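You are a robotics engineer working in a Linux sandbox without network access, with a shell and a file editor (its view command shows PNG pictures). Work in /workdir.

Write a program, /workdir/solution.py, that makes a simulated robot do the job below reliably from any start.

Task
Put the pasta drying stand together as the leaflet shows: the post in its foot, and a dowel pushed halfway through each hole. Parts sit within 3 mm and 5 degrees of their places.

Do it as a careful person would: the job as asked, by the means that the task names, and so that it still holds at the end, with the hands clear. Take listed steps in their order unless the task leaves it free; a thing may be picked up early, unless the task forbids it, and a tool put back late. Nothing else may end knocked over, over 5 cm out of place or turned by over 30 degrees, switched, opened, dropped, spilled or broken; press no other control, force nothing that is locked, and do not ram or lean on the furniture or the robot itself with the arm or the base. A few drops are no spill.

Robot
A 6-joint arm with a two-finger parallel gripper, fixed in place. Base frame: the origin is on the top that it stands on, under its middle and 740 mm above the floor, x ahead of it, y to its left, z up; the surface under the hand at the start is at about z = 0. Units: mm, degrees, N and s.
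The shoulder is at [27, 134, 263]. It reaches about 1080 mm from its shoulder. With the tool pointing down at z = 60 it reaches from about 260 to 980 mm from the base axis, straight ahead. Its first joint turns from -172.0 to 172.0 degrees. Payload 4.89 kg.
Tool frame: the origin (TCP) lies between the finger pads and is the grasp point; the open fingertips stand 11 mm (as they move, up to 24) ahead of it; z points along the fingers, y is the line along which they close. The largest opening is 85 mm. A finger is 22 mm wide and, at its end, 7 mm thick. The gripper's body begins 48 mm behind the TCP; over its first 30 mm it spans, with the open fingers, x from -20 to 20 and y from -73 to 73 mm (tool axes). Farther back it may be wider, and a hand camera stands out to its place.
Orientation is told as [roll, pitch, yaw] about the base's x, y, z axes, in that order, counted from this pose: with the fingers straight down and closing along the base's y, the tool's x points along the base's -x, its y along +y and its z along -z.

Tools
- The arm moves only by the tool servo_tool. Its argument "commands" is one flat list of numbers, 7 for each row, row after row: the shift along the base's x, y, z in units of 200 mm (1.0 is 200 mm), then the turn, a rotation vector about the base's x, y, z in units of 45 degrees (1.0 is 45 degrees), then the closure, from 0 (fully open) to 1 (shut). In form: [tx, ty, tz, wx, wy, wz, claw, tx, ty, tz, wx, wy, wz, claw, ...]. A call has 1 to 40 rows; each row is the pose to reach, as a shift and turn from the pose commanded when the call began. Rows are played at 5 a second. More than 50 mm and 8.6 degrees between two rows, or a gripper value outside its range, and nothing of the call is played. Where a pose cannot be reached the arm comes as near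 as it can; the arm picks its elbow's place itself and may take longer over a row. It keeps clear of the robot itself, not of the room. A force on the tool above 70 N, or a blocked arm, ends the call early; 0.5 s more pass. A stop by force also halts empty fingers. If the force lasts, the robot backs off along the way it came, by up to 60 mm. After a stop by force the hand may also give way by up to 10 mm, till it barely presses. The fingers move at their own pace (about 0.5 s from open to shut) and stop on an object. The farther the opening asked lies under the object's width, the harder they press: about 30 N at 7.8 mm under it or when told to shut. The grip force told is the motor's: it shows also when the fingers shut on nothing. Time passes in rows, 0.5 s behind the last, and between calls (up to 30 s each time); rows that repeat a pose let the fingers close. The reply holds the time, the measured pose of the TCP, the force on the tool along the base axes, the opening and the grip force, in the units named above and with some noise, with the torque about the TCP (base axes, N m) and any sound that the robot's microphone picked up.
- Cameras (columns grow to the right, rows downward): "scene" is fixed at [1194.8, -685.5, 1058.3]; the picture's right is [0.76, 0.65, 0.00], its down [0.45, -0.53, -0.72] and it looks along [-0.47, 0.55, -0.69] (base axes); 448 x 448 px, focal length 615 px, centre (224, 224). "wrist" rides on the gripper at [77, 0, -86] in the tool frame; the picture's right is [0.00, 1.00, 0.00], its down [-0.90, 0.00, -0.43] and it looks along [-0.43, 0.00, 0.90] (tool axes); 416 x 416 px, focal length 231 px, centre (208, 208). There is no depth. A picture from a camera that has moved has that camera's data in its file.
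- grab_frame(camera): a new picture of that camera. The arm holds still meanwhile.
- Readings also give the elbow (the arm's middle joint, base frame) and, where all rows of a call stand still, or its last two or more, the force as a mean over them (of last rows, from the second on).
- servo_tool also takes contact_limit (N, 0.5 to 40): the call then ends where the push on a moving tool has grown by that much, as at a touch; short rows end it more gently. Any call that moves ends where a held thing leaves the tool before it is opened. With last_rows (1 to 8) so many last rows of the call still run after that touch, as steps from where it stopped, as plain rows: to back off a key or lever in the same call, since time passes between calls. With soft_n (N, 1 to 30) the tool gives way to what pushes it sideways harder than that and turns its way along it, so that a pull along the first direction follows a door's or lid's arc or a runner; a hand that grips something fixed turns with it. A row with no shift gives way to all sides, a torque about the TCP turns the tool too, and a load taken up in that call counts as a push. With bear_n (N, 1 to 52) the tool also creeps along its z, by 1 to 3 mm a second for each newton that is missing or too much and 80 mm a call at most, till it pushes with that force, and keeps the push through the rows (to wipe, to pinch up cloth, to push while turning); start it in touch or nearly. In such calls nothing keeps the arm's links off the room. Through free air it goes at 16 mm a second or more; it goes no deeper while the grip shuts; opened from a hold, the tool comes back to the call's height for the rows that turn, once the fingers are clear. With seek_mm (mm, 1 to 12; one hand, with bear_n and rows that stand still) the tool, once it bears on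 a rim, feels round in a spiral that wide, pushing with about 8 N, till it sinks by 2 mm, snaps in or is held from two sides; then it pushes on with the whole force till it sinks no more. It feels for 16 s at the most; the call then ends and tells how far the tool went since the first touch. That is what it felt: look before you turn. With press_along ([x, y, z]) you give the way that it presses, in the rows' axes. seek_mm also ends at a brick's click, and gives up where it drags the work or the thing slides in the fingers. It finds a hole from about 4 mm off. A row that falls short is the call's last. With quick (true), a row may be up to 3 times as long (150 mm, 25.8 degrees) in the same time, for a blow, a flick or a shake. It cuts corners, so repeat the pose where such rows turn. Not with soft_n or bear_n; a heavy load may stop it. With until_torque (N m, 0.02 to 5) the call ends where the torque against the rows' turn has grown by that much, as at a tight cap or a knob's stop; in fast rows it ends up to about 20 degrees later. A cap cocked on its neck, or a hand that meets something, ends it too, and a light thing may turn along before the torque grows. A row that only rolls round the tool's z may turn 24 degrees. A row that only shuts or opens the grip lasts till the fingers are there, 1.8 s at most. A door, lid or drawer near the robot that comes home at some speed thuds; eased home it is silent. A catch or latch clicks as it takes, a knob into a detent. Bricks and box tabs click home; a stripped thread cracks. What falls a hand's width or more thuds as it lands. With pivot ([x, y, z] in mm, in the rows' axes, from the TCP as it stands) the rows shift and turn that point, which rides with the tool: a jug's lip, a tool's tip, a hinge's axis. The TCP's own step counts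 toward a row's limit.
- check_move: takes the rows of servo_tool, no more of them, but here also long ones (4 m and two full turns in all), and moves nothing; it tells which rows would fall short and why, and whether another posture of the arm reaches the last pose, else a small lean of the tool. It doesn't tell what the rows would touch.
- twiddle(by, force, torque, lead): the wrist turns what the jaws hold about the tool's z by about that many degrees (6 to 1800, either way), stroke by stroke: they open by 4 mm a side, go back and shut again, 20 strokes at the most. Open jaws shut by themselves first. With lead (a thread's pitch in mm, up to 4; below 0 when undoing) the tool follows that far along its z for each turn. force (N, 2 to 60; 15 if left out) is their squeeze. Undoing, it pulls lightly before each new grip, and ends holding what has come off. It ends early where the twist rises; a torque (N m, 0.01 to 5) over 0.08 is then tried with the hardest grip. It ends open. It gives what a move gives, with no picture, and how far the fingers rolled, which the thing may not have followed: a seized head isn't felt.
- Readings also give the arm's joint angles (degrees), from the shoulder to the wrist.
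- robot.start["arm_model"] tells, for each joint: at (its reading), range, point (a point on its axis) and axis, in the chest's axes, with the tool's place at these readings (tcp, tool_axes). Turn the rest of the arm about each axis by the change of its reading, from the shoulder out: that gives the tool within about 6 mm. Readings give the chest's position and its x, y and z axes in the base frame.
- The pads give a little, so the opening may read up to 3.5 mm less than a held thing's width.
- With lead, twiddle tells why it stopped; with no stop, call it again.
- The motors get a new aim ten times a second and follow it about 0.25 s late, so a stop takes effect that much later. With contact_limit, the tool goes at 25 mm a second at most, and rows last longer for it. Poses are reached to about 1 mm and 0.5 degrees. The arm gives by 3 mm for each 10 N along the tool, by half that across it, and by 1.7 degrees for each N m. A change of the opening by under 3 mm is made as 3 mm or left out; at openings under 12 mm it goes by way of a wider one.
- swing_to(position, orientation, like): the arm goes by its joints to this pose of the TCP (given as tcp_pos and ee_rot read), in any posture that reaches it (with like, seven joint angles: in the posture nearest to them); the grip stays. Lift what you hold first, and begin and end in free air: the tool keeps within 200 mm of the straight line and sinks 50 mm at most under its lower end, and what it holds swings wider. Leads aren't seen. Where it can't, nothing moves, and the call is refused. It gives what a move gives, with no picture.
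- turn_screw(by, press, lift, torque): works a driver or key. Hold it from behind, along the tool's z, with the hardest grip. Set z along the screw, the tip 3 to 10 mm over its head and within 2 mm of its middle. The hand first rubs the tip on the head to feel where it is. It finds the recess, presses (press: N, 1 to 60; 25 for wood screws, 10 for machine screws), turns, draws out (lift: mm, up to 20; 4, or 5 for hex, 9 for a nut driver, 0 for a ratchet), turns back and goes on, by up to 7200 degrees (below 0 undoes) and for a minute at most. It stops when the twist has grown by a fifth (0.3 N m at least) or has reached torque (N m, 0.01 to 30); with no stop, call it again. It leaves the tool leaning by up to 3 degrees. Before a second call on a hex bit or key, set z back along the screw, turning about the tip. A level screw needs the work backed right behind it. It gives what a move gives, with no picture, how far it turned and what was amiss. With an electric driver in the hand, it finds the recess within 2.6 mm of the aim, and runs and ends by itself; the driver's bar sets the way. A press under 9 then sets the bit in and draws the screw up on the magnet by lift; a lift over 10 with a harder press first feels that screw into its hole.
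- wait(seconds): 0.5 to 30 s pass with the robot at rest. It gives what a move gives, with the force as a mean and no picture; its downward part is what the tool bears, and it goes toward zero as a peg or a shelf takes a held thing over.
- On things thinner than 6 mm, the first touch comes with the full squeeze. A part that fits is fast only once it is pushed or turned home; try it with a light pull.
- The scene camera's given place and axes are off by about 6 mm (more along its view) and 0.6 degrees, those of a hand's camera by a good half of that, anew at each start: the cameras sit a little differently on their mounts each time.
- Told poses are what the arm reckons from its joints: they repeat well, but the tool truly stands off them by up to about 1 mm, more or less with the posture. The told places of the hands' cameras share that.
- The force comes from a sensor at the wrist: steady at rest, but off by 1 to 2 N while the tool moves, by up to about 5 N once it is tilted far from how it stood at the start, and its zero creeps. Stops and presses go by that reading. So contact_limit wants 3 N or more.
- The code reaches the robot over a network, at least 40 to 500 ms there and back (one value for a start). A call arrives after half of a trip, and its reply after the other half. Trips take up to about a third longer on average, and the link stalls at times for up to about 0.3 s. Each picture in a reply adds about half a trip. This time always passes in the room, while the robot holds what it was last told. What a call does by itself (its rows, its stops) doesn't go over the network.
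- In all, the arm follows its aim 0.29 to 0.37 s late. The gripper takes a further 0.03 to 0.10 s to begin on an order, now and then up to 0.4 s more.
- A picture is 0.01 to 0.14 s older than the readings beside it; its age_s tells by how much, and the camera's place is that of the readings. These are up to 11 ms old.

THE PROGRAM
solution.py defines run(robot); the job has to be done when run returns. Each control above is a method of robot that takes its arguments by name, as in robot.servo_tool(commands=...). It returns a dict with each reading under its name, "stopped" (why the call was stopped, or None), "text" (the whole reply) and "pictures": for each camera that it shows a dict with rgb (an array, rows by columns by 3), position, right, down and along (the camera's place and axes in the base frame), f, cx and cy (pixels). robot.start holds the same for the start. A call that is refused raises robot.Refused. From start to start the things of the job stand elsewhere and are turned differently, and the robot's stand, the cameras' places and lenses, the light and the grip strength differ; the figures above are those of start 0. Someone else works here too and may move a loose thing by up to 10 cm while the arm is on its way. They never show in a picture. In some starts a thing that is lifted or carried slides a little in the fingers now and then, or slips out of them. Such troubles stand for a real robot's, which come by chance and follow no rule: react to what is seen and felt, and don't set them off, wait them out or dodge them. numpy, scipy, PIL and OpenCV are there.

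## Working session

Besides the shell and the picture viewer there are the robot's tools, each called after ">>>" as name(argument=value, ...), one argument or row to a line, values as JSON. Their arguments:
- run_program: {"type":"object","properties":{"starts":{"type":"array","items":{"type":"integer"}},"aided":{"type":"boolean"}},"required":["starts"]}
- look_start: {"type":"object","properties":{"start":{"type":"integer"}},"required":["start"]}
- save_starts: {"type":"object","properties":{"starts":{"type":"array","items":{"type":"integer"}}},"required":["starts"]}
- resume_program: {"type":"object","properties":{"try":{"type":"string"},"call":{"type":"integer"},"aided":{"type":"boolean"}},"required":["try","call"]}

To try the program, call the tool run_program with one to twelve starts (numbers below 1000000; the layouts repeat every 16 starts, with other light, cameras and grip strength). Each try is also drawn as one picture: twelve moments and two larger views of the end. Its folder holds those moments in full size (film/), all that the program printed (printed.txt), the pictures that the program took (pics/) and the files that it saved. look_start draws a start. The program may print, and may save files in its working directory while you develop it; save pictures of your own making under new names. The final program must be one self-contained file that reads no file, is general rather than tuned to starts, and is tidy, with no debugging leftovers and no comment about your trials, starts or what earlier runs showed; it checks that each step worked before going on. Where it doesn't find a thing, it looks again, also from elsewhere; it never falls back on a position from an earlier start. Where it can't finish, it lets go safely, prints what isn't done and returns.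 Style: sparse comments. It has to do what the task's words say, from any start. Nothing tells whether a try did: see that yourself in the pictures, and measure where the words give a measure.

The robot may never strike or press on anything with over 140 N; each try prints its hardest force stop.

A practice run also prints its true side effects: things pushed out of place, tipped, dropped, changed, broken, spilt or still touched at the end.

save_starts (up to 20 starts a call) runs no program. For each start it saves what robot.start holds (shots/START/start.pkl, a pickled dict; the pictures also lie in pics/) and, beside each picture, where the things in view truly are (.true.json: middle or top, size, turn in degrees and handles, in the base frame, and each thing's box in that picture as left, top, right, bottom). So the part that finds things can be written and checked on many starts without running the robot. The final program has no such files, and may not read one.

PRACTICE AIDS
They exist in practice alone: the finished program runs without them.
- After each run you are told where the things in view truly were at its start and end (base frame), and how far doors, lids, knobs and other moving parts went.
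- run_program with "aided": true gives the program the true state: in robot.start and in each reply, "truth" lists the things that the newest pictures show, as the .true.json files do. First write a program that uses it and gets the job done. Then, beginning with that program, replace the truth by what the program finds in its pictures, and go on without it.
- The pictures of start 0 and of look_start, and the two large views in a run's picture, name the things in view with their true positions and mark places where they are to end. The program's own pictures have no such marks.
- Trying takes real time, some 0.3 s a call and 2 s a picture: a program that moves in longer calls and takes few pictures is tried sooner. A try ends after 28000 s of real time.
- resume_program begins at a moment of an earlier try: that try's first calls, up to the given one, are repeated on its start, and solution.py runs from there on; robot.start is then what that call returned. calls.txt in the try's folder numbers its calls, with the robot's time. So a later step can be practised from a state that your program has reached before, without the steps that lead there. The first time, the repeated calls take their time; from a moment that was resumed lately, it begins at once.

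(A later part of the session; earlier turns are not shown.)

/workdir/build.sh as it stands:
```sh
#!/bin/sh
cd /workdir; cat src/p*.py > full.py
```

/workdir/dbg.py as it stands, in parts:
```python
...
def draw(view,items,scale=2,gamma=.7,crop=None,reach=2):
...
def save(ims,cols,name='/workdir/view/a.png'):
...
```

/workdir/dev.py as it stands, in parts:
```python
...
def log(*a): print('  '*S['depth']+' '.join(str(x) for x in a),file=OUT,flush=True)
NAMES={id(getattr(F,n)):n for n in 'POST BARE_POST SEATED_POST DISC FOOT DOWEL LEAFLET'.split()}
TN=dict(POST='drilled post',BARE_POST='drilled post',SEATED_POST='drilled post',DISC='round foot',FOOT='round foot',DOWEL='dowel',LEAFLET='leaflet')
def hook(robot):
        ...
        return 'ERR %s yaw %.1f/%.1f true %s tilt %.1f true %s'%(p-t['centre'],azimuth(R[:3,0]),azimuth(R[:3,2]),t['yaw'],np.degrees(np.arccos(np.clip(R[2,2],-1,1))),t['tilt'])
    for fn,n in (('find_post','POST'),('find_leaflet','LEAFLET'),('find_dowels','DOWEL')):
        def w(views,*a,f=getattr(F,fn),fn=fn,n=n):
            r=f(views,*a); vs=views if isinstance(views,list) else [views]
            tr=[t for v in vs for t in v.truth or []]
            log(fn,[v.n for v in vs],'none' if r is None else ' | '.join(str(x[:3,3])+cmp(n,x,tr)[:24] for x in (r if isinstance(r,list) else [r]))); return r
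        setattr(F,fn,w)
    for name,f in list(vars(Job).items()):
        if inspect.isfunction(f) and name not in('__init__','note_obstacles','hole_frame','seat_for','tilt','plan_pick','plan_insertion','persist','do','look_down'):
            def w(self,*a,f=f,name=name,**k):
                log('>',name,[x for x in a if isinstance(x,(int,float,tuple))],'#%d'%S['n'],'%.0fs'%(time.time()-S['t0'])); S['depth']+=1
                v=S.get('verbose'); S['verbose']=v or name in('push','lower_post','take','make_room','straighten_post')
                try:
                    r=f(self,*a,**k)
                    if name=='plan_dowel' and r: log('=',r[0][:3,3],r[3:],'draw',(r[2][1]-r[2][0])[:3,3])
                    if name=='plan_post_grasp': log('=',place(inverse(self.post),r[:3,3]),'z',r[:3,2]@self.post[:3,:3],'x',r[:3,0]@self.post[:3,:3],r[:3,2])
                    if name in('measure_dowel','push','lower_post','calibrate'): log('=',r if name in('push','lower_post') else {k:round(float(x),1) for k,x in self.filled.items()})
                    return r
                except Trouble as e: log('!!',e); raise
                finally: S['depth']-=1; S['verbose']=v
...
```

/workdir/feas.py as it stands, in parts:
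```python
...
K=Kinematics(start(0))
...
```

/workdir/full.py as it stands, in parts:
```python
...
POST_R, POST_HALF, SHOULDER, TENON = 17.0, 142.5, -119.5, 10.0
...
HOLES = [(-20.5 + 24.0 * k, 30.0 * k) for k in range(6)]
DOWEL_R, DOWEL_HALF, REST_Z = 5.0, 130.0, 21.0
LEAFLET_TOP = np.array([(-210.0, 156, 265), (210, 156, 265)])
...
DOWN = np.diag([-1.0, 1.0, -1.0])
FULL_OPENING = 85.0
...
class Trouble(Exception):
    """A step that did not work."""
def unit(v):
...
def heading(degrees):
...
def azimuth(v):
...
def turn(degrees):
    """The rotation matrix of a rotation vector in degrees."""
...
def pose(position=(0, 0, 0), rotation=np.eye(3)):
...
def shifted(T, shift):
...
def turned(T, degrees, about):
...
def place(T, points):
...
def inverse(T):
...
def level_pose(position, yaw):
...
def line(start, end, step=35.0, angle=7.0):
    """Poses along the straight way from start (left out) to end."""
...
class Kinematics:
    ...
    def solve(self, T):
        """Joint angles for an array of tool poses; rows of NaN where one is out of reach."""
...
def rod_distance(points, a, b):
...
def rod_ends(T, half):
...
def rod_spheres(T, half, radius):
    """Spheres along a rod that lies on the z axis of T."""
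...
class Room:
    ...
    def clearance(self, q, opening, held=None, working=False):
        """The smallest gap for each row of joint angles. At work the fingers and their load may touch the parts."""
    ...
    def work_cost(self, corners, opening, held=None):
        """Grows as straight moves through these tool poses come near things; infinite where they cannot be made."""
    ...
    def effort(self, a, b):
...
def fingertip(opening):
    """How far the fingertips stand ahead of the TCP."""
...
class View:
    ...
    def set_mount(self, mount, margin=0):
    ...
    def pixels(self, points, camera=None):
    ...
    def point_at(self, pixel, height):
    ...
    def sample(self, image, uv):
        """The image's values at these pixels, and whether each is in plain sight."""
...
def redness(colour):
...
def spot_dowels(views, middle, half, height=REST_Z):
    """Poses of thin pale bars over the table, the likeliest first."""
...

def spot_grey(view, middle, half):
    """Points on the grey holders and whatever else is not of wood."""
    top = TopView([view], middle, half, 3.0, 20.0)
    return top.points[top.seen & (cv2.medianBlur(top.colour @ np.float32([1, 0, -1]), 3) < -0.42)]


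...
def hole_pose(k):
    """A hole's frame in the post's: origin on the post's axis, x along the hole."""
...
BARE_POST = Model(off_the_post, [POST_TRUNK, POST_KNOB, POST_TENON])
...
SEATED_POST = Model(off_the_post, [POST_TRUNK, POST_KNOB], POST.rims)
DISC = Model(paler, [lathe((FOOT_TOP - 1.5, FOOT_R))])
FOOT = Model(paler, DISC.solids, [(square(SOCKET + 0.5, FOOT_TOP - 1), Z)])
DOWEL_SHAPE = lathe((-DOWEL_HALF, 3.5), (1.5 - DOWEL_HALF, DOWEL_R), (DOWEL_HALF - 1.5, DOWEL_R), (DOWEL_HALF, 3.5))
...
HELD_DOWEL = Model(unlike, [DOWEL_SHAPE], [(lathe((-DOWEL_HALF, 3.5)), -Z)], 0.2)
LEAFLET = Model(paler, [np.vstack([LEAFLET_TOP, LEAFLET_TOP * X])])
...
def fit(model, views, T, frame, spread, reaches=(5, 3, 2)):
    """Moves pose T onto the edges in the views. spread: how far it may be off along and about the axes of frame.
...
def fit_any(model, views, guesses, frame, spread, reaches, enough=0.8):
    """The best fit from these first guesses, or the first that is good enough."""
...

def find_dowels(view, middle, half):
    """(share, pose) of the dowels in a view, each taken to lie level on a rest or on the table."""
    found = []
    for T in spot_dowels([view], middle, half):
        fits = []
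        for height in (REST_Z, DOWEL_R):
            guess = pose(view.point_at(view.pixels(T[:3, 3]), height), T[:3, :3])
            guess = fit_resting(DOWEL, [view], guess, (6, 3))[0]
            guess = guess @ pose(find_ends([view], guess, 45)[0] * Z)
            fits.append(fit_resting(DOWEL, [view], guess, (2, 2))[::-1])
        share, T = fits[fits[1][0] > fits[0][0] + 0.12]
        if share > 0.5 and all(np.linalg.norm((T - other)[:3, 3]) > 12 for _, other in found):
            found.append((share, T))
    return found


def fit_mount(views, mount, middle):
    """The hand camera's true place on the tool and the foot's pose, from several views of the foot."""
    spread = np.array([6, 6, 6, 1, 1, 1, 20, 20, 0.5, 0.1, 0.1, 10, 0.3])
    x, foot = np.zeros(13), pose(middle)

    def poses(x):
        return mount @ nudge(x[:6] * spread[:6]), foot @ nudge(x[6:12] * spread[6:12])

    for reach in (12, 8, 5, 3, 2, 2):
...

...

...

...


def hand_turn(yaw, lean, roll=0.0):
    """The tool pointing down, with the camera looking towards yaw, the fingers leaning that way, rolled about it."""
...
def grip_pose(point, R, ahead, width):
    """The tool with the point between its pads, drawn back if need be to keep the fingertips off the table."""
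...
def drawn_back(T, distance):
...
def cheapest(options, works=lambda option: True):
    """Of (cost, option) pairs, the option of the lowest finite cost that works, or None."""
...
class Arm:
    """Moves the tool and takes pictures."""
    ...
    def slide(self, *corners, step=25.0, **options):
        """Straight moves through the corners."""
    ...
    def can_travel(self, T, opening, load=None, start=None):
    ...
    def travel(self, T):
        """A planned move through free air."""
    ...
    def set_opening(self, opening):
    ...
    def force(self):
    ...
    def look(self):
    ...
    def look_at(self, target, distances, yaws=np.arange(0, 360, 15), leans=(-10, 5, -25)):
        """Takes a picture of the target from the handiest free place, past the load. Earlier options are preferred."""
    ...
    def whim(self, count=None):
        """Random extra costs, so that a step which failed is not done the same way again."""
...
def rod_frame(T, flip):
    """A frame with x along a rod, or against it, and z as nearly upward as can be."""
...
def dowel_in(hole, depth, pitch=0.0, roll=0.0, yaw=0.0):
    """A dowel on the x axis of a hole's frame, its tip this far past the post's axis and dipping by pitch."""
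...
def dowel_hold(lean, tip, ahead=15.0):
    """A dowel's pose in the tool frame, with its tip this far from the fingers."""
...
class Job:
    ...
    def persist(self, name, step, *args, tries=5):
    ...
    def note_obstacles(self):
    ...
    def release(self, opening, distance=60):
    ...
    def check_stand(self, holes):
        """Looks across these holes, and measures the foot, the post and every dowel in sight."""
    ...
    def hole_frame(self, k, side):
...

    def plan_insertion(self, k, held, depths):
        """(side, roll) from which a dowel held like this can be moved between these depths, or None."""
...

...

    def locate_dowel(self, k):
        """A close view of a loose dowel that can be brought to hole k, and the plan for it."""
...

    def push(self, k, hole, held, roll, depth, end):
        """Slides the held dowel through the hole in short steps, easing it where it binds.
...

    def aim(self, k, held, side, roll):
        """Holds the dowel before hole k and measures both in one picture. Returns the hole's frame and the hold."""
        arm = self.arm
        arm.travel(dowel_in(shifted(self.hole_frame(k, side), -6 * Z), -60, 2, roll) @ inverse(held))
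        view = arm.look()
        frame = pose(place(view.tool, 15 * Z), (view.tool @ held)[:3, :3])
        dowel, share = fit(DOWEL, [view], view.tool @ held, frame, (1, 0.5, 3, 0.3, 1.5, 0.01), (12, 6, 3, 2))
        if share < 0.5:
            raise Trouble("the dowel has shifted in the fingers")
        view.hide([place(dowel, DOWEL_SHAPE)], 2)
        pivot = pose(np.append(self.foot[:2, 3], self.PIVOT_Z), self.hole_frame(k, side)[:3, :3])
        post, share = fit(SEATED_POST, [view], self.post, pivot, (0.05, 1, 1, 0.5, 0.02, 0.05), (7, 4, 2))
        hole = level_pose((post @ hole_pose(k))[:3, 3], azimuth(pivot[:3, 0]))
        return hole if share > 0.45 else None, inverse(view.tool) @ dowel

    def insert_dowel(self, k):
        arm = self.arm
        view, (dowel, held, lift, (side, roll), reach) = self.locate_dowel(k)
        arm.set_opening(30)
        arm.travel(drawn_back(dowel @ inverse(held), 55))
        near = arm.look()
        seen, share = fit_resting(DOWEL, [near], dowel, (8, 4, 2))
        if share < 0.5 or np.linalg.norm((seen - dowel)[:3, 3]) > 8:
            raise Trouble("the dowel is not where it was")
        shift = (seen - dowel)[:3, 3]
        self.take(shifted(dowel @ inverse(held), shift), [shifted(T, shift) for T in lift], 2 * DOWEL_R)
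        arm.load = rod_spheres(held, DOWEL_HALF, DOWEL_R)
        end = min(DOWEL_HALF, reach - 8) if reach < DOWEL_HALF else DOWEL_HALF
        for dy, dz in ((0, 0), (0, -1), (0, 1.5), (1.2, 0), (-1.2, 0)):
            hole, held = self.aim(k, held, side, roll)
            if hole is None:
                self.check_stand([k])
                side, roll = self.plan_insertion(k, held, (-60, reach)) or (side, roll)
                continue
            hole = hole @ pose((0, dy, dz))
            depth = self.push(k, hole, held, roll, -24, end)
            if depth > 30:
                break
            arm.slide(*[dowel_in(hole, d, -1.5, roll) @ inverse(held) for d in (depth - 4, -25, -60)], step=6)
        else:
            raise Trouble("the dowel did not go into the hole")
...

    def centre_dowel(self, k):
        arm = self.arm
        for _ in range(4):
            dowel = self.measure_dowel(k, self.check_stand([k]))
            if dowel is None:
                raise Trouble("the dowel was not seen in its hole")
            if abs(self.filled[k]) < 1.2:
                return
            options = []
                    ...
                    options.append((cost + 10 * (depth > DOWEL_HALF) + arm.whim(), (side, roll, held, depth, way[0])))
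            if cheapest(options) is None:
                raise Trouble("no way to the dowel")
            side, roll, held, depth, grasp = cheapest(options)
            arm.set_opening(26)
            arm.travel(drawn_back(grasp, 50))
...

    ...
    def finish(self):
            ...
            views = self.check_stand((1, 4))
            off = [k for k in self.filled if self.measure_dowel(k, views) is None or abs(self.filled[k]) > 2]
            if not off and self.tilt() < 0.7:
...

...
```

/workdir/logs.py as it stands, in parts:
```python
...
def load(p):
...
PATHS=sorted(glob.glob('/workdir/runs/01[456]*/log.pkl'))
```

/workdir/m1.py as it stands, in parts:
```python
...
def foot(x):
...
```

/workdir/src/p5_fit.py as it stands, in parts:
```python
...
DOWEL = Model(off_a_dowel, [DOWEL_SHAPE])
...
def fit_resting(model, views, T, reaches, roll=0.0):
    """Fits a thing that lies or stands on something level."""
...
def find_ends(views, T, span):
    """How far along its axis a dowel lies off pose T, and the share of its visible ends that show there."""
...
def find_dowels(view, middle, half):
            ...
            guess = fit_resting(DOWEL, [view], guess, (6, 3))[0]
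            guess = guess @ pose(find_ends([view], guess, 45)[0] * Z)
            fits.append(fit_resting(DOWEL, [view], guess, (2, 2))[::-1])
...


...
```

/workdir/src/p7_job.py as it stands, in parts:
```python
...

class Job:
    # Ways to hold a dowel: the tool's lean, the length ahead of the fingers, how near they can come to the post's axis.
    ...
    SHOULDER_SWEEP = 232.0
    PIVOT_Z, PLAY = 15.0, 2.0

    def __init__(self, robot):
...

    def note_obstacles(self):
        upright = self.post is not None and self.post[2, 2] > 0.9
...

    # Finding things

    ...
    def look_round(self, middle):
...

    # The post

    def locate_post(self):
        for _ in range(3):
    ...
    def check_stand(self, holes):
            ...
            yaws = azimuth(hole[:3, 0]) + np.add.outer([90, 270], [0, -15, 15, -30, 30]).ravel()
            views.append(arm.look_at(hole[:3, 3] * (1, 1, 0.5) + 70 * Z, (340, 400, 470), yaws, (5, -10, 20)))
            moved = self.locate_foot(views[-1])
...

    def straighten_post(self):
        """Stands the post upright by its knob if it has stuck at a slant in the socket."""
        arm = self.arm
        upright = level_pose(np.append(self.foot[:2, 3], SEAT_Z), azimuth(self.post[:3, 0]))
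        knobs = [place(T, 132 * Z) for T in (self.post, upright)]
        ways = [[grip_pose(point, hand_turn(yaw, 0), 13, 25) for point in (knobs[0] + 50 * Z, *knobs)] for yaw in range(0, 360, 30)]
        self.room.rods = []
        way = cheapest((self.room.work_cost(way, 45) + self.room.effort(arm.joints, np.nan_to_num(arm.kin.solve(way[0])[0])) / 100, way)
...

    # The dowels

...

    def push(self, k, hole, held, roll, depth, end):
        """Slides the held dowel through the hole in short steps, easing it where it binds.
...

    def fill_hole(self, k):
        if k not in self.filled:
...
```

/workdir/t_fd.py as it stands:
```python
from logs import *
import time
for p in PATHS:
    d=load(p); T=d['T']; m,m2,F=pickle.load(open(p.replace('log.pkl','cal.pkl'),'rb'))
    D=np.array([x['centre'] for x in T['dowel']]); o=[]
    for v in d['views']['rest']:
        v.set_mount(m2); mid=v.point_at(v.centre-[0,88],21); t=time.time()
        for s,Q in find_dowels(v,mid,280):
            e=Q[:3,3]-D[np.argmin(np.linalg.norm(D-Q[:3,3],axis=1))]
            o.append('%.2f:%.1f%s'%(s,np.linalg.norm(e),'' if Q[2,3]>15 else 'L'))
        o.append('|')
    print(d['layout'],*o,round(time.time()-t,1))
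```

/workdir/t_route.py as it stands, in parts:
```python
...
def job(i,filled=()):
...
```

```bash
cd /workdir; sed -i 's/find_ends(\[view\], guess, 45)/find_ends([view], guess, 80)/' src/p5_fit.py; ./build.sh; python t_fd.py | grep 'L\|:[0-9][0-9]'; cat > t_x.py <<'EOF'
from logs import *
for p in PATHS:
    d=load(p)
    if d['layout']!=14: continue
    m,m2,F=pickle.load(open(p.replace('log.pkl','cal.pkl'),'rb'))
    view=d['views']['rest'][1]; view.set_mount(m2); mid=view.point_at(view.centre-[0,88],21); ims=[]
    T=spot_dowels([view],mid,280)[1]
    for height in (21,5):
        guess = pose(view.point_at(view.pixels(T[:3, 3]), height), T[:3, :3])
        guess = fit_resting(DOWEL, [view], guess, (6, 3))[0]
        e=find_ends([view], guess, 80); guess = guess @ pose(e[0] * Z)
        R,s=fit_resting(DOWEL, [view], guess, (2, 2)); print(e,s); ims.append(draw(view,[(DOWEL,R)],2.2,crop=(60,0,356,270)))
    save(ims,2)
EOF
python t_x.py
```

```text
14 1.00:0.7 0.99:1.3 0.94:1.1 | 0.99:0.5 0.96:17.9L 0.91:0.7 | 0.3
3 1.00:0.5 1.00:0.5 0.99:0.1 0.60:136.6 | 0.99:0.8 0.99:0.3 0.96:0.8 | 0.3
(np.float64(0.5), np.float64(1.0)) 0.8
(np.float64(-0.75), np.float64(0.5)) 0.9626865671641791
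```

View /workdir/view/a.png

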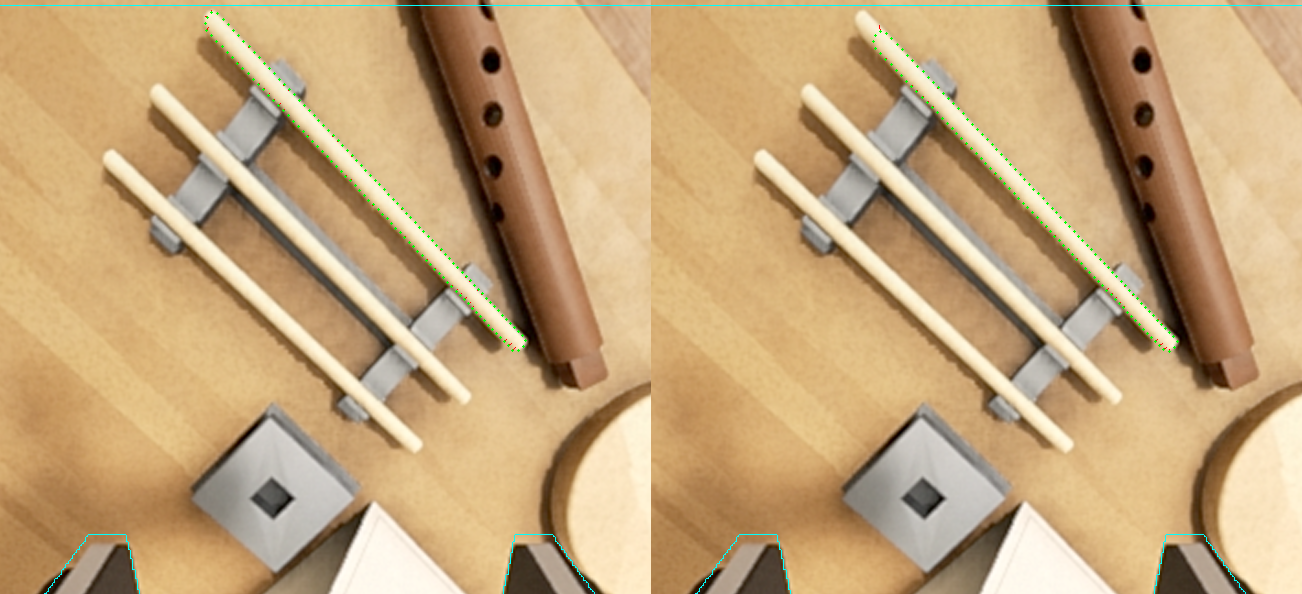

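```bash
cd /workdir; python - <<'EOF'
p='src/p5_fit.py'; s=open(p).read()
a=s.index('def find_dowels'); b=s.index('def fit_mount')
s=s[:a]+'''def find_dowels(view, middle, half):
    """Poses of the dowels in a view, each taken to lie level on a rest or on the table."""
    found = []
    for T in spot_dowels([view], middle, half):
        fits = []
        for height, bonus in ((REST_Z, 0.2), (DOWEL_R, 0)):
            guess = pose(view.point_at(view.pixels(T[:3, 3]), height), T[:3, :3])
            guess = fit_resting(DOWEL, [view], guess, (6, 3))[0]
            shift, ends = find_ends([view], guess, 80)
            guess, share = fit_resting(DOWEL, [view], guess @ pose(shift * Z), (2, 2))
            fits.append((share + ends + bonus, share, guess))
        score, share, T = max(fits, key=lambda entry: entry[0])
        if score > 1.3 and share > 0.62 and all(np.linalg.norm((T - other)[:3, 3]) > 12 for other in found):
            found.append(T)
    return found


'''+s[b:]
open(p,'w').write(s)

p='src/p7_job.py'; s=open(p).read()
a=s.index('    def plan_insertion'); b=s.index('    def locate_dowel')
s=s[:a]+'''    def aim_pose(self, k, held, side, roll):
        return dowel_in(shifted(self.hole_frame(k, side), -6 * Z), -60, self.PLAY, roll) @ inverse(held)

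    def plan_insertion(self, k, held, depth, start=None):
        """(side, roll) from which a dowel held like this can be brought to that depth, or None."""
        load, options = rod_spheres(held, DOWEL_HALF, DOWEL_R), []
        for side, roll in itertools.product((0, 180), (0, 12, -12, 24, -24)):
            end = dowel_in(self.hole_frame(k, side), depth, self.PLAY, roll) @ inverse(held)
            way = [self.aim_pose(k, held, side, roll), end, drawn_back(end, 60)]
            options.append((self.room.work_cost(way, 10, load) + abs(roll) / 2 + self.arm.whim(), (side, roll)))
        return cheapest(options, lambda entry: self.arm.can_travel(self.aim_pose(k, held, *entry), 10, load, start))

    def plan_pick(self, dowels, lean, tip):
        """(dowel, its pose in the tool frame, the way up) for the handiest of these dowels, or None."""
        arm, room, options = self.arm, self.room, []
        for dowel, flip, roll in itertools.product(dowels, (False, True), (0, 8, -8, 16, -16)):
            R = rod_frame(dowel, flip)
            point = dowel[:3, 3] + (DOWEL_HALF - tip) * R[:, 0]
            grasp = grip_pose(point, R @ hand_turn(0, lean, roll), 15, 2 * DOWEL_R)
            if grasp is None:
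                continue
            held = dowel_hold(lean, tip, (point - grasp[:3, 3]) @ grasp[:3, 2])
            out = R[:, 0] * np.sign(R[:, 0] @ (point - arm.kin.base)) * (1, 1, 0)
            cost = room.work_cost([drawn_back(grasp, 55), grasp], 30) + abs(roll) + arm.whim()
            if cost < np.inf:
                cost += room.effort(arm.joints, arm.kin.solve(grasp)[0]) / 150
                for draw in (0, 50, 100):
                    lift = [shifted(grasp, draw * a * out + b * Z) for a, b in ((0, 22), (1, 24), (1, 75))]
                    extra = room.work_cost(lift, 10, rod_spheres(held, DOWEL_HALF, DOWEL_R))
                    options.append((cost + extra + draw / 20, (grasp @ held, held, lift)))
        return cheapest(options, lambda pick: arm.can_travel(drawn_back(pick[0] @ inverse(pick[1]), 55), 30))

    def plan_dowel(self, k, dowels):
        for lean, tip, nearest in self.GRIPS:
            pick = self.plan_pick(dowels, lean, tip)
            entry = pick and self.plan_insertion(k, pick[1], tip - nearest, pick[2][-1])
            if entry:
                return (*pick, entry, tip - nearest)
        return None

'''+s[b:]
a=s.index('    def aim(self'); b=s.index('    def centre_dowel')
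s=s[:a]+'''    def aim(self, k, held, side, roll):
        """Holds the dowel before hole k and measures both in one picture. Returns the hole's frame and the hold."""
        arm = self.arm
        arm.travel(self.aim_pose(k, held, side, roll))
        view = arm.look()
        frame = pose(place(view.tool, 15 * Z), (view.tool @ held)[:3, :3])
        guesses = [turned(view.tool @ held, tilt * frame[:3, 1], frame[:3, 3]) @ pose(slip * Z)
                   for tilt in (0, 4, -4, 8) for slip in (0, -4, 4, -8, 8)]
        dowel, share = fit_any(HELD_DOWEL, [view], guesses, frame, (1, 0.5, 3, 0.3, 1.5, 0.01), (10, 5, 3, 2))
        if share < 0.6:
            raise Trouble("the dowel has shifted in the fingers")
        view.hide([place(dowel, DOWEL_SHAPE)], 3)
        pivot = pose(np.append(self.foot[:2, 3], self.PIVOT_Z), self.hole_frame(k, side)[:3, :3])
        post, _ = fit(SEATED_POST, [view], self.post, pivot, (0.05, 1, 1, 0.5, 0.02, 0.05), (7, 4, 2))
        hole = level_pose((post @ hole_pose(k))[:3, 3], azimuth(pivot[:3, 0]))
        return hole if shows_hole(view, hole) else None, inverse(view.tool) @ dowel

    def take_dowel(self, k):
        """Returns the dowel's pose in the tool frame, the way into hole k and the depth that it allows."""
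        arm = self.arm
        view, (dowel, held, lift, entry, reach) = self.locate_dowel(k)
        arm.set_opening(30)
        arm.travel(drawn_back(dowel @ inverse(held), 55))
        frame = level_pose(dowel[:3, 3], azimuth(dowel[:3, 2]))
        seen, share = fit(HELD_DOWEL, [arm.look()], dowel, frame, (1, 5, 0.1, 0.01, 0.01, 1), (8, 4, 2))
        shift = (seen - dowel)[:3, 3]
        if share < 0.5 or np.linalg.norm(shift) > 8:
            raise Trouble("the dowel is not where it was")
        self.take(shifted(dowel @ inverse(held), shift), [shifted(T, shift) for T in lift], 2 * DOWEL_R)
        arm.load = rod_spheres(held, DOWEL_HALF, DOWEL_R)
        return dowel, held, entry, reach

    def insert_dowel(self, k):
        arm = self.arm
        dowel, held, (side, roll), reach = self.take_dowel(k)
        end = reach - 8 if reach < DOWEL_HALF else DOWEL_HALF
        for dy, dz in ((0, 0), (0, -1), (0, 1.5), (1.2, 0), (-1.2, 0)):
            hole, held = self.aim(k, held, side, roll)
            if hole is None:
                self.check_stand([k])
                side, roll = self.plan_insertion(k, held, reach) or (side, roll)
                continue
            hole = hole @ pose((0, dy, dz))
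            depth = self.push(k, hole, held, roll, -24, end)
            if depth > 30:
                break
            arm.slide(*[dowel_in(hole, d, -1.5, roll) @ inverse(held) for d in (depth - 4, -25, -60)], step=6)
        else:
            raise Trouble("the dowel did not go into the hole")
        self.loose = [T for T in self.loose if np.linalg.norm((T - dowel)[:3, 3]) > 15]
        self.release(24)
        self.filled[k] = (depth - DOWEL_HALF) * (1 if side == 0 else -1)
        self.note_obstacles()

    def measure_dowel(self, k, views):
        """Finds how far the dowel in hole k is from its middle; False if its ends were not seen."""
        hole = self.post @ hole_pose(k)
        guess = dowel_in(shifted(hole, -0.3 * Z), DOWEL_HALF + self.filled[k])
        dowel = fit(DOWEL, views, guess, hole, (0.01, 0.1, 0.1, 0.01, 0.3, 1), (4, 2))[0]
        shift, ends = find_ends(views, dowel, 40)
        if ends > 0.7:
            self.filled[k] = place(inverse(hole), place(dowel, shift * Z))[0]
        return ends > 0.7

'''+s[b:]
s=s.replace('''            dowel = self.measure_dowel(k, self.check_stand([k]))
            if dowel is None:
                raise Trouble("the dowel was not seen in its hole")
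            if abs(self.filled[k]) < 1.2:
''','''            if not self.measure_dowel(k, self.check_stand([k])):
                raise Trouble("the dowel was not seen in its hole")
            if abs(self.filled[k]) < 1.4:
''')
s=s.replace('''            if cheapest(options) is None:
                raise Trouble("no way to the dowel")
            side, roll, held, depth, grasp = cheapest(options)
''','''            best = cheapest(options, lambda option: arm.can_travel(drawn_back(option[-1], 50), 26))
            if best is None:
                raise Trouble("no way to the dowel")
            side, roll, held, depth, grasp = best
''')
s=s.replace("if self.measure_dowel(k, views) is None or","if not self.measure_dowel(k, views) or")
open(p,'w').write(s)

p='src/p4_find.py'; s=open(p).read()
s=s.replace('''def spot_grey(''','''def shows_hole(view, hole):
    """Whether the post's wood, with something much darker within it, is seen at the mouth of a hole."""
    ring = np.roll(heading(np.arange(0, 360, 20.0)), 1, 1)
    inner, _ = view.sample(view.log, view.pixels(place(hole, 4.2 * ring - 14.6 * X)))
    outer, seen = view.sample(view.log, view.pixels(place(hole, 9.5 * ring - 15.5 * X)))
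    wood = seen & (redness(outer - view.table) > 0.08)
    return wood.mean() > 0.5 and np.mean(inner[:, 0] < np.median(outer[wood, 0]) - 0.25) > 0.35


def spot_grey(''')
open(p,'w').write(s)
p='dev.py'; s=open(p).read()
s=s.replace("'POST BARE_POST SEATED_POST DISC FOOT DOWEL LEAFLET'","'POST BARE_POST SEATED_POST DISC FOOT DOWEL HELD_DOWEL LEAFLET'").replace("DOWEL='dowel',","DOWEL='dowel',HELD_DOWEL='dowel',")
s=s.replace("'hole_frame',","'hole_frame','aim_pose','locate_foot',")
open(p,'w').write(s)
EOF
./build.sh; cat > t_x.py <<'EOF'
from ov import *
d,V=load('runs/021_start48')
for f in d['fits']:
    if f[8][0]=='aim' and f[0]=='SEATED_POST':
        v=view(V,f[1][0]); pv=f[3]
        k={64:0,70:0,170:1,203:2}[f[1][0]]
        hole=level_pose((f[6]@hole_pose(k))[:3,3],azimuth(pv[:3,0]))
        print(f[1],[int(shows_hole(v,hole@pose((0,dy,dz)))) for dy,dz in ((0,0),(1,0),(0,1),(0,-1),(3,0),(-3,0),(0,3),(0,-3),(5,0),(0,6),(0,-6))])
EOF
python t_x.py
cat > sim.py <<'EOF'
import sys,time,itertools
from feas import *
from t_route import job
import full as F
from scipy.spatial.transform import Rotation
np.set_printoptions(precision=0,suppress=True,linewidth=220)
class V:
    def __init__(s,a): s.tool=a.tool
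    def hide(s,*a): pass
    def set_mount(s,*a): pass
def play(self,poses,learn=.5,**o):
    poses=list(poses); q=self.kin.solve(poses); S['rows']+=len(poses)
    if np.isnan(q).any(): print('   NAN in play',[f.function for f in __import__('inspect').stack(0)[1:4]]); q=q[~np.isnan(q).any(1)]
    if len(q)==0: return False
    T=poses[-1]; self.goal=T
    self.reply=dict(self.reply,**{'tcp_pos':T[:3,3],'ee_rot':Rotation.from_matrix(T[:3,:3]@DOWN).as_euler('xyz',degrees=True),'joint angles':np.insert(q[-1],2,0),'grip_width':max(self.opening,9.6),'stopped':None,'ft_force':[0,0,0]})
    return True
S=dict(rows=0)
Arm.play=play; Arm.look=lambda s:V(s)
F.fit=lambda m,v,T,*a,**k:(T,1.0); F.shows_hole=lambda *a:True; F.find_ends=lambda *a:(0,1.0)
for i in map(int,sys.argv[1:]):
    J=job(i); t=time.time(); S['rows']=0; J.arm.room.random=np.random.default_rng(int(time.time()))
    if i in(10,14):
        r=np.linalg.norm((place(J.room.leaflet,LEAFLET_TOP)-K.base)[:,:2],axis=1).min(); J.room.leaflet=shifted(J.room.leaflet,min(48,232-r)*J.room.leaflet[:3,1])
    ALL=list(J.loose); F.find_dowels=lambda v,m,h:[T for T in ALL if np.linalg.norm(T[:3,3]-m)<150 and not any(np.linalg.norm((T-U)[:3,3])<5 for U in used)]
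    F.spot_dowels=lambda *a:[T for T in ALL if not any(np.linalg.norm((T-U)[:3,3])<5 for U in used)]
    used=[]; out=[]; td=Job.take_dowel
    def take(k):
        r=td(J,k); S['last']=r; return r
    J.take_dowel=take
    for k in range(len(ALL)):
        ok=J.persist('d%d'%k,J.fill_hole,k,tries=3)
        if ok: used.append(S['last'][0]); out.append('%s/%d'%(S['last'][2],S['last'][3]))
        else: out.append('FAIL')
        if ok and k==2:
            for off in (4,-4):
                J.filled[k]=off; J.persist('c%d'%k,J.centre_dowel,k,tries=2)
    for k in list(J.filled):
        for off in (3,-3):
            J.filled[k]=off; J.persist('c%d'%k,J.centre_dowel,k,tries=2)
    J.persist('straighten',J.straighten_post,tries=2); J.persist('finish',J.finish,tries=2)
    print('L',i,*out,'rows',S['rows'],'%.0fs'%(time.time()-t),flush=True)
EOF
(python sim.py 0 1 2 3 4 5 6 7 > /tmp/s1.txt 2>&1 &  python sim.py 8 9 10 11 12 13 14 15 > /tmp/s2.txt 2>&1; wait); cat /tmp/s1.txt /tmp/s2.txt
```

```text
[64] [1, 1, 1, 1, 0, 1, 1, 1, 0, 0, 0]
[70] [1, 1, 1, 1, 0, 1, 1, 1, 0, 0, 0]
[170] [1, 1, 1, 0, 1, 0, 1, 1, 0, 1, 0]
[203] [1, 1, 1, 1, 0, 0, 1, 1, 0, 0, 0]
Still running in the background as job /tmp/bash_jobs.1000/885ebf02a8e3 (pid 4980).
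```

```bash
cat /tmp/s1.txt /tmp/s2.txt
```

```text
L 0 (180, -12)/130 (180, 24)/130 (180, 0)/130 (180, 0)/130 (180, 0)/130 (180, 0)/90 rows 2664 19s
d4: the dowel did not go into the hole
d4: the dowel did not go into the hole
d4: the dowel did not go into the hole
d5: the dowel did not go into the hole
d5: the dowel did not go into the hole
d5: the dowel did not go into the hole
L 1 (0, 0)/130 (0, 0)/130 (180, -12)/130 (180, 0)/130 FAIL FAIL rows 4530 23s
d4: the dowel did not go into the hole
d4: the dowel did not go into the hole
d4: the dowel did not go into the hole
d5: the dowel did not go into the hole
d5: the dowel did not go into the hole
d5: the dowel did not go into the hole
L 2 (180, -12)/130 (0, 0)/90 (0, 0)/90 (0, 0)/90 FAIL FAIL rows 4653 22s
L 3 (0, 0)/130 (0, 0)/130 (0, 0)/130 (0, 0)/130 (0, 0)/130 (180, 24)/130 rows 2548 14s
d5: the dowel did not go into the hole
d5: the dowel did not go into the hole
d5: the dowel did not go into the hole
L 4 (180, 0)/130 (180, 0)/130 (180, 0)/130 (180, 0)/90 (180, 0)/90 FAIL rows 3545 16s
L 5 (0, 0)/130 (180, 0)/130 (180, 0)/130 (0, 0)/90 (180, 0)/90 (180, 0)/90 rows 2901 18s
d3: the dowel did not go into the hole
d3: the dowel did not go into the hole
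d3: the dowel did not go into the hole
d4: the dowel did not go into the hole
d4: the dowel did not go into the hole
d4: the dowel did not go into the hole
d5: the dowel did not go into the hole
d5: the dowel did not go into the hole
d5: the dowel did not go into the hole
L 6 (180, 0)/130 (0, 0)/90 (0, 0)/130 FAIL FAIL FAIL rows 6342 70s
L 7 (0, 0)/130 (0, 0)/130 (180, -12)/130 (180, 0)/130 (0, 0)/90 (180, 0)/90 rows 2776 20s
d3: the dowel did not go into the hole
d3: the dowel did not go into the hole
d3: the dowel did not go into the hole
d4: the dowel did not go into the hole
d4: the dowel did not go into the hole
d4: the dowel did not go into the hole
d5: the dowel did not go into the hole
d5: the dowel did not go into the hole
d5: the dowel did not go into the hole
straighten: no way to the post's knob
straighten: no way to the post's knob
L 8 (180, 0)/130 (180, 0)/130 (180, 0)/130 FAIL FAIL FAIL rows 5575 18s
d3: the dowel did not go into the hole
d3: the dowel did not go into the hole
d3: the dowel did not go into the hole
d4: the dowel did not go into the hole
d4: the dowel did not go into the hole
d4: the dowel did not go into the hole
d5: the dowel did not go into the hole
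d5: the dowel did not go into the hole
d5: the dowel did not go into the hole
L 9 (0, 12)/130 (0, 0)/130 (0, 0)/90 FAIL FAIL FAIL rows 5652 24s
L 10 (180, 0)/130 (180, 0)/130 (180, -12)/130 (180, 0)/130 (0, 0)/130 (0, 0)/130 rows 2508 51s
straighten: no way to the post's knob
straighten: no way to the post's knob
L 11 (0, 0)/130 (0, 0)/130 (0, 0)/130 (0, 0)/90 (0, 0)/90 (0, -12)/90 rows 2699 13s
d5: the dowel did not go into the hole
d5: the dowel did not go into the hole
d5: the dowel did not go into the hole
L 12 (180, 0)/130 (180, 0)/130 (180, 0)/130 (0, 0)/130 (0, 0)/90 FAIL rows 3885 17s
d5: the dowel did not go into the hole
d5: the dowel did not go into the hole
d5: the dowel did not go into the hole
L 13 (0, 0)/130 (0, 0)/130 (180, 0)/130 (0, 0)/130 (0, 0)/130 FAIL rows 3678 22s
```

```bash
cd /workdir; kill -- -$(cat /tmp/bash_jobs.1000/885ebf02a8e3/pid); cat > t_fe.py <<'EOF'
import sys,time
from feas import *
from t_route import job
for i in map(int,sys.argv[1:]):
    J=job(i); t=time.time()
    if i in(10,14):
        r=np.linalg.norm((place(J.room.leaflet,LEAFLET_TOP)-K.base)[:,:2],axis=1).min(); J.room.leaflet=shifted(J.room.leaflet,min(48,232-r)*J.room.leaflet[:3,1])
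    J.arm.can_travel=lambda T,o,l=None,s=None: J.room.clearance(K.solve(T),o,l)[0]>0
    o=[]
    for d in sorted(J.loose,key=lambda d:np.linalg.norm(d[:3,3])):
        s=''
        for n in (0,5):
            J.filled={k:0 for k in range(n)}; J.note_obstacles()
            s+=''.join('ABC'[g] if J.plan_pick([d],lean,tip) else '-' for g,(lean,tip,_) in enumerate(J.GRIPS))+'/'
        o.append(s[:-1])
    h=[]
    for k in range(6):
        J.filled={j:0 for j in range(k)}; J.note_obstacles()
        h.append(''.join('ABC'[g] if J.plan_insertion(k,dowel_hold(lean,tip),tip-n) else '-' for g,(lean,tip,n) in enumerate(J.GRIPS)))
    print(i,'picks',*o,'holes',*h,flush=True)
EOF
(timeout 500 python t_fe.py 0 1 2 3 4 5 6 7 > /tmp/s1.txt 2>&1 &  timeout 500 python t_fe.py 8 9 10 11 12 13 14 15 > /tmp/s2.txt 2>&1; wait); cat /tmp/s1.txt /tmp/s2.txt
```

```text
0 picks ABC/-BC ABC/-BC ABC/ABC ABC/ABC ABC/ABC ABC/--C holes ABC ABC ABC ABC ABC ABC
1 picks ABC/ABC ABC/ABC ABC/ABC -BC/--C -BC/--C ABC/--C holes ABC ABC ABC ABC ABC ABC
2 picks ABC/-BC ABC/-BC ABC/ABC -BC/--C --C/--C --C/--C holes ABC -BC ABC ABC ABC ABC
3 picks ABC/ABC ABC/ABC ABC/ABC ABC/ABC ABC/ABC ABC/ABC holes ABC ABC ABC ABC ABC ABC
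4 picks ABC/-BC ABC/ABC ABC/ABC -BC/--C -BC/--C --C/--C holes ABC ABC ABC ABC ABC ABC
5 picks ABC/--C ABC/--C ABC/-BC -BC/-BC -BC/-BC -BC/--C holes ABC ABC ABC ABC ABC ABC
6 picks ABC/--C ABC/--- -BC/--C ABC/--C ABC/-BC ABC/ABC holes ABC -BC ABC ABC ABC ABC
7 picks ABC/ABC ABC/ABC ABC/ABC ABC/-BC -BC/-BC -BC/-BC holes ABC ABC ABC ABC ABC ABC
8 picks ABC/--C ABC/A-C ABC/ABC --C/--C --C/--C ABC/--C holes ABC ABC ABC ABC ABC ABC
9 picks AB-/-B- ABC/ABC ABC/ABC --C/--C --C/--C --C/--C holes ABC ABC ABC ABC ABC ABC
10 picks ABC/ABC ABC/ABC ABC/ABC ABC/ABC ABC/ABC ABC/ABC holes ABC ABC ABC ABC ABC ABC
11 picks ABC/ABC ABC/ABC ABC/ABC -BC/-BC -BC/-BC -BC/-BC holes ABC ABC ABC ABC ABC ABC
12 picks ABC/-BC ABC/ABC ABC/ABC ABC/--C ABC/--C -BC/--C holes ABC ABC ABC ABC ABC ABC
13 picks ABC/ABC ABC/ABC ABC/ABC ABC/-BC ABC/ABC ABC/--C holes ABC ABC ABC ABC ABC ABC
14 picks ABC/ABC ABC/ABC ABC/ABC ABC/-BC -BC/-BC --C/--C holes ABC ABC ABC ABC ABC ABC
15 picks ABC/ABC ABC/ABC ABC/ABC -BC/-BC ABC/-BC ABC/-BC holes ABC ABC ABC ABC ABC ABC
```

```bash
cd /workdir; python - <<'EOF'
p='src/p7_job.py'; s=open(p).read()
a=s.index('    def note_obstacles'); b=s.index('    # Finding things')
s=s[:a]+'''    def note_obstacles(self, filled=None):
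        upright = self.post is not None and self.post[2, 2] > 0.9
        self.room.rods = [(*rod_ends(self.post, POST_HALF - 15), POST_R)] if upright else []
        self.room.rods += [(*rod_ends(self.post @ dowel_in(hole_pose(k), DOWEL_HALF + offset), DOWEL_HALF), DOWEL_R)
                           for k, offset in (self.filled if filled is None else filled).items()]

'''+s[b:]

a=s.index('    def straighten_post'); b=s.index('    # The dowels')
s=s[:a]+'''    def straighten_post(self):
        """Eases the post upright by its knob if it has stuck at a slant in the socket."""
        knob = place(self.post, 132 * Z)
        back = unit((self.foot[:3, 3] - knob) * (1, 1, 0))
        self.ease(knob - 12.6 * back, np.append(self.foot[:2, 3], knob[2]) - 12.6 * back, 0, 2)

'''+s[b:]

s=s.replace('''    # The post

''','''    def ease(self, start, end, radius, ahead):
        """Pushes a round face from start to end with the side of the shut fingers, this far behind their tips."""
        arm, options = self.arm, []
        way = unit(end - start)
        for flip, lean, roll in itertools.product((0, 180), (0, 10, -10, 20, -20), (0, 12, -12, 24, -24, 36, -36)):
            R = hand_turn(azimuth(way), lean, roll) @ turn(flip * Z)
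            face = R[:, 0] * np.sign(R[:, 0] @ way)
            offset = (11 + radius * abs(np.sin(np.radians(lean)))) * face + (fingertip(0) - ahead) * R[:, 2]
            first, last = pose(start - offset - 12 * way, R), pose(end - offset, R)
            path = [drawn_back(first, 45), first, last, shifted(last, -10 * way)]
            path.append(drawn_back(path[-1], 45))
            options.append((self.room.work_cost(path, 0) + abs(lean) / 2 + abs(roll) / 4 + flip / 60 + arm.whim(), path))
        path = cheapest(options, lambda path: arm.can_travel(path[0], 0))
        if path is None:
            raise Trouble("no way to push from that side")
        arm.set_opening(0)
        arm.travel(path[0])
        try:
            if not arm.slide(path[1], step=5, contact_limit=3):
                raise Trouble("the fingers met something")
            arm.slide(path[1])
            zero = arm.force()
            for T in line(path[1], path[2], 13):
                arm.slide(T, step=3)
                if (zero - arm.force()) @ way > force_limit(end[2]):
                    break
        finally:
            back = shifted(arm.goal, -10 * way)
            arm.slide(back, drawn_back(back, 45), step=12)

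    # The post

''')
s=s.replace('''class Job:''','''def force_limit(height):
    """A level push at this height that neither slides nor tips the stand."""
    return min(1.5, 290 / height)


class Job:''')

a=s.index('    def plan_pick'); b=s.index('    def push(')
s=s[:a]+'''    def pick_options(self, dowel, lean, tip):
        """(cost, (grasp, the dowel's pose in the tool frame, the way up)) for each free way to take a dowel."""
        arm, room = self.arm, self.room
        for flip, roll in itertools.product((False, True), (0, 8, -8, 16, -16)):
            R = rod_frame(dowel, flip)
            point = dowel[:3, 3] + (DOWEL_HALF - tip) * R[:, 0]
            grasp = grip_pose(point, R @ hand_turn(0, lean, roll), 15, 2 * DOWEL_R)
            if grasp is None:
                continue
            held = dowel_hold(lean, tip, (point - grasp[:3, 3]) @ grasp[:3, 2])
            above = arm.kin.solve(drawn_back(grasp, 55))[0]
            gap = room.clearance(above, 30)[0]
            cost = room.work_cost([drawn_back(grasp, 55), grasp], 30) if gap > 6 else np.inf
            if cost < np.inf:
                cost += max(0, 25 - gap) + abs(roll) + room.effort(arm.joints, above) / 150 + arm.whim()
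                out = R[:, 0] * np.sign(R[:, 0] @ (point - arm.kin.base)) * (1, 1, 0)
                for draw, height in itertools.product((0, 50, 100), (75, 45)):
                    lift = [shifted(grasp, draw * a * out + b * Z) for a, b in ((0, 22), (1, 24), (1, height))]
                    extra = room.work_cost(lift, 10, rod_spheres(held, DOWEL_HALF, DOWEL_R))
                    if extra < np.inf:
                        yield cost + extra + draw / 20 - height / 10, (grasp, held, lift)

    def hardest_first(self, dowels):
        """The dowels, led by those for which a full stand would leave the fewest grips."""
        self.note_obstacles(dict.fromkeys(range(len(HOLES)), 0))
        ease = [sum(any(self.pick_options(T, lean, tip)) for lean, tip, _ in self.GRIPS) + self.arm.whim() / 6 for T in dowels]
        self.note_obstacles()
        return [dowels[i] for i in np.argsort(ease, kind="stable")]

    def plan_dowel(self, k, dowels):
        """(grasp, hold, way up, way into the hole, depth allowed) for the first dowel that can be brought to hole k."""
        for dowel, (lean, tip, nearest) in itertools.product(dowels, self.GRIPS):
            pick = cheapest(self.pick_options(dowel, lean, tip), lambda pick: self.arm.can_travel(drawn_back(pick[0], 55), 30))
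            entry = pick and self.plan_insertion(k, pick[1], tip - nearest, pick[2][-1])
            if entry:
                return (*pick, entry, tip - nearest)
        return None

    def locate_dowel(self, k):
        """The plan for a loose dowel that has just been seen from close by."""
        arm, searched = self.arm, 0
        arm.set_opening(FULL_OPENING)
        while searched < 3:
            plan = self.plan_dowel(k, self.hardest_first(self.loose))
            if plan is None:
                views, searched = self.look_round(self.foot[:3, 3]), searched + 1
                self.loose = [T for z in (REST_Z, DOWEL_R) for T in spot_dowels(views, self.foot[:3, 3], 850, z)]
                continue
            middle = (plan[0] @ plan[1])[:3, 3]
            view = arm.look_at(middle, (320, 390, 470))
            view.hide(self.stand_shapes(), 3)
            seen = sorted(find_dowels(view, middle, 280), key=lambda T: np.linalg.norm(T[:3, 3] - middle))
            self.loose = [T for T in self.loose if np.linalg.norm(T[:3, 3] - middle) > 15
                          and all(rod_distance(T[:3, 3], *rod_ends(S, DOWEL_HALF)) > 25 for S in seen)]
            plan = self.plan_dowel(k, seen)
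            if plan is not None:
                self.loose += seen
                return plan
        raise Trouble("no loose dowel was found within reach")

    def stand_shapes(self):
        return [place(self.post, shape) for shape in SEATED_POST.solids] + [
            place(self.post @ dowel_in(hole_pose(k), DOWEL_HALF + offset), DOWEL_SHAPE) for k, offset in self.filled.items()]

'''+s[b:]

a=s.index('    def push('); b=s.index('    def aim(')
s=s[:a]+'''    def push(self, hole, held, roll, end):
        """Slides the held dowel into the hole in short steps, easing it where it binds. Returns the depth reached.
        The post leans with the push, so the dowel dips as much and overshoots by the post's play."""
        arm = self.arm
        depth, stop = -24, end + (hole[2, 3] - self.PIVOT_Z) * np.radians(self.PLAY)
        slant, easings = (self.PLAY, 0.0), [(3.2, 0), (0.8, 0), (2, 1.8), (2, -1.8), (3.2, 1.8), (0.8, -1.8)]

        def tool(depth, pitch, yaw):
            return dowel_in(shifted(hole, 0.5 * Z), depth, pitch, roll, yaw) @ inverse(held)

        arm.slide(tool(depth, *slant), step=12)
        zero = arm.force()
        while depth != stop:
            step = 10 if depth < 30 else 16
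            ahead = stop if stop - depth <= step + 2 else depth + step
            free = arm.slide(tool(ahead, *slant), step=step / 2)
            if arm.width < 5:
                raise Trouble("the dowel slipped out of the fingers")
            if free and (zero - arm.force()) @ hole[:3, 0] < force_limit(hole[2, 3]):
                depth = ahead
            elif depth < -5 or not easings:
                arm.slide(tool(depth, *slant), step=5)
                return depth
            else:
                depth -= 4
                arm.slide(tool(depth, *slant), step=4)
                slant = easings.pop(0)
        arm.slide(tool(end, 0, slant[1]), step=4)
        return end

'''+s[b:]
s=s.replace("view, (dowel, held, lift, entry, reach) = self.locate_dowel(k)\n        arm.set_opening(30)\n        arm.travel(drawn_back(dowel @ inverse(held), 55))",
 "grasp, held, lift, entry, reach = self.locate_dowel(k)\n        dowel = grasp @ held\n        arm.set_opening(30)\n        arm.travel(drawn_back(grasp, 55))")
s=s.replace("self.take(shifted(dowel @ inverse(held), shift),","self.take(shifted(grasp, shift),")
s=s.replace("end = reach - 8 if reach","end = reach - 5 if reach")
s=s.replace("depth = self.push(k, hole, held, roll, -24, end)\n            if depth > 30:","depth = self.push(hole, held, roll, end)\n            if depth > 25:")

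a=s.index('    def measure_dowel'); b=s.index('    def fill_hole')
s=s[:a]+'''    def measure_dowel(self, k, views):
        """The pose of the dowel in hole k, or None if its ends were not seen."""
        hole = self.post @ hole_pose(k)
        droop = self.DROOP * np.sign(self.filled[k]) * (abs(self.filled[k]) > POST_R)
        guess = dowel_in(shifted(hole, -0.3 * Z), DOWEL_HALF + self.filled[k], droop)
        dowel = fit(DOWEL, views, guess, hole, (0.01, 0.1, 0.1, 0.01, 0.05, 1), (5, 3, 2))[0]
        shift, ends = find_ends(views, dowel, 40)
        if ends < 0.7:
            return None
        dowel = dowel @ pose(shift * Z)
        self.filled[k] = place(inverse(hole), dowel[:3, 3])[0]
        self.note_obstacles()
        return dowel

    def centre_dowel(self, k):
        extra = pushed = 0.0
        for _ in range(6):
            dowel = self.measure_dowel(k, self.check_stand([k]))
            if dowel is None:
                raise Trouble("the dowel was not seen in its hole")
            off = self.filled[k]
            if abs(off) < 1.3:
                return
            extra = extra + abs(off) if 0 < off * pushed and abs(off) < 8 else 0.0
            out = dowel[:3, 2] * np.sign(off)
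            tail = dowel[:3, 3] + DOWEL_HALF * out
            self.ease(tail, tail - (abs(off) + extra) * out + 0.01 * abs(off) * Z, 3.5, 12)
            self.filled[k], pushed = 0.0, off
            self.note_obstacles()
        raise Trouble("the dowel does not stay centred")

'''+s[b:]
s=s.replace("if not self.measure_dowel(k, views) or","if self.measure_dowel(k, views) is None or")
s=s.replace("    PIVOT_Z, PLAY = 15.0, 2.0\n","    # The post's pivot in the socket, and the play in degrees of the post there and of a dowel in its hole.\n    PIVOT_Z, PLAY, DROOP = 15.0, 2.0, 1.5\n")
s=s.replace('''            views.append(arm.look_at(hole[:3, 3] * (1, 1, 0.5) + 70 * Z, (340, 400, 470), yaws, (5, -10, 20)))''','''            middle = place(hole, self.filled.get(k, 0) * 0.6 * X) * (1, 1, 0.5) + 70 * Z
            views.append(arm.look_at(middle, (340, 400, 470), yaws, (5, -10, 20)))''')
open(p,'w').write(s)
p='dev.py'; s=open(p).read()
s=s.replace("'plan_pick',","'pick_options','hardest_first','stand_shapes',").replace("log('=',r[0][:3,3],r[3:]","log('=',(r[0]@r[1])[:3,3],r[3:]").replace("'make_room','straighten_post')","'make_room','ease')")
open(p,'w').write(s)
EOF
./build.sh; sed -i "s/    J.persist('straighten',J.straighten_post,tries=2);/    P=J.post\n    for a in (0,90,180,270): J.post=turned(P,2*heading(a),J.foot[:3,3]); J.persist('straighten',J.straighten_post,tries=2)\n    J.post=P;/" sim.py; sed -i 's/    for k in list(J.filled):/    print("  dowels done %.0fs"%(time.time()-t),flush=True)\n    for k in list(J.filled):/' sim.py
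(timeout 560 python sim.py 0 1 2 3 4 5 6 7 > /tmp/s1.txt 2>&1 &  timeout 560 python sim.py 8 9 10 11 12 13 15 14 > /tmp/s2.txt 2>&1; wait); cat /tmp/s1.txt /tmp/s2.txt
```

```text
  dowels done 11s
L 0 (180, -12)/130 (180, 24)/130 (180, 0)/90 (180, 0)/90 (180, 0)/130 (180, 0)/130 rows 2877 18s
  dowels done 12s
L 1 (0, 0)/130 (0, 0)/90 (0, 0)/90 (180, 0)/130 (180, 0)/130 (180, 0)/130 rows 2741 20s
  dowels done 10s
L 2 (180, 0)/35 (0, 0)/90 (0, 0)/35 (0, 0)/90 (0, 0)/35 (0, 0)/130 rows 2953 17s
  dowels done 9s
L 3 (0, 0)/130 (0, 0)/130 (0, 0)/130 (0, 0)/130 (0, 0)/130 (180, 24)/130 rows 2661 15s
  dowels done 8s
L 4 (180, 0)/35 (180, 0)/130 (180, 0)/90 (180, 0)/35 (180, 0)/130 (0, 0)/130 rows 2928 15s
   NAN in play ['travel', 'aim', 'insert_dowel']
  dowels done 16s
L 5 (0, 0)/90 (180, 0)/130 (180, 0)/130 (0, 0)/90 (180, 0)/90 (180, 0)/90 rows 3069 23s
  dowels done 44s
L 6 (180, 0)/130 (0, 0)/90 (0, 0)/35 (0, 0)/130 (0, 0)/35 (0, 0)/130 rows 2992 51s
  dowels done 11s
L 7 (0, 0)/130 (0, 0)/90 (180, 12)/90 (180, 0)/130 (0, 0)/130 (180, 0)/130 rows 2779 18s
c2: no way to push from that side
c2: no way to push from that side
  dowels done 8s
c2: no way to push from that side
c2: no way to push from that side
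finish: no way to push from that side
finish: no way to push from that side
L 8 (180, 0)/130 (180, 0)/130 (180, 0)/35 (180, 0)/35 (180, 0)/130 (180, 0)/130 rows 2861 15s
  dowels done 13s
L 9 (180, 0)/35 (0, 0)/90 (0, 0)/35 (0, 0)/35 (0, 0)/130 (0, 0)/130 rows 3069 19s
  dowels done 21s
L 10 (180, 0)/130 (180, 0)/130 (180, -12)/130 (180, 0)/130 (0, 0)/130 (0, 0)/130 rows 2652 58s
c2: no way to push from that side
c2: no way to push from that side
  dowels done 9s
c1: no way to push from that side
c1: no way to push from that side
c2: no way to push from that side
c2: no way to push from that side
L 11 (0, 0)/90 (0, 0)/90 (0, 0)/90 (0, 0)/130 (0, 0)/130 (0, -12)/130 rows 2707 15s
  dowels done 11s
L 12 (180, 0)/90 (180, 0)/130 (180, 0)/130 (0, 0)/130 (0, 0)/130 (0, 0)/130 rows 2792 18s
  dowels done 12s
L 13 (0, 0)/130 (0, 0)/130 (180, 0)/130 (0, 0)/130 (0, 0)/130 (180, 12)/130 rows 2801 19s
  dowels done 12s
L 15 (0, 0)/90 (180, 0)/130 (180, 0)/90 (180, 0)/130 (0, 0)/130 (0, 0)/130 rows 2805 19s
```

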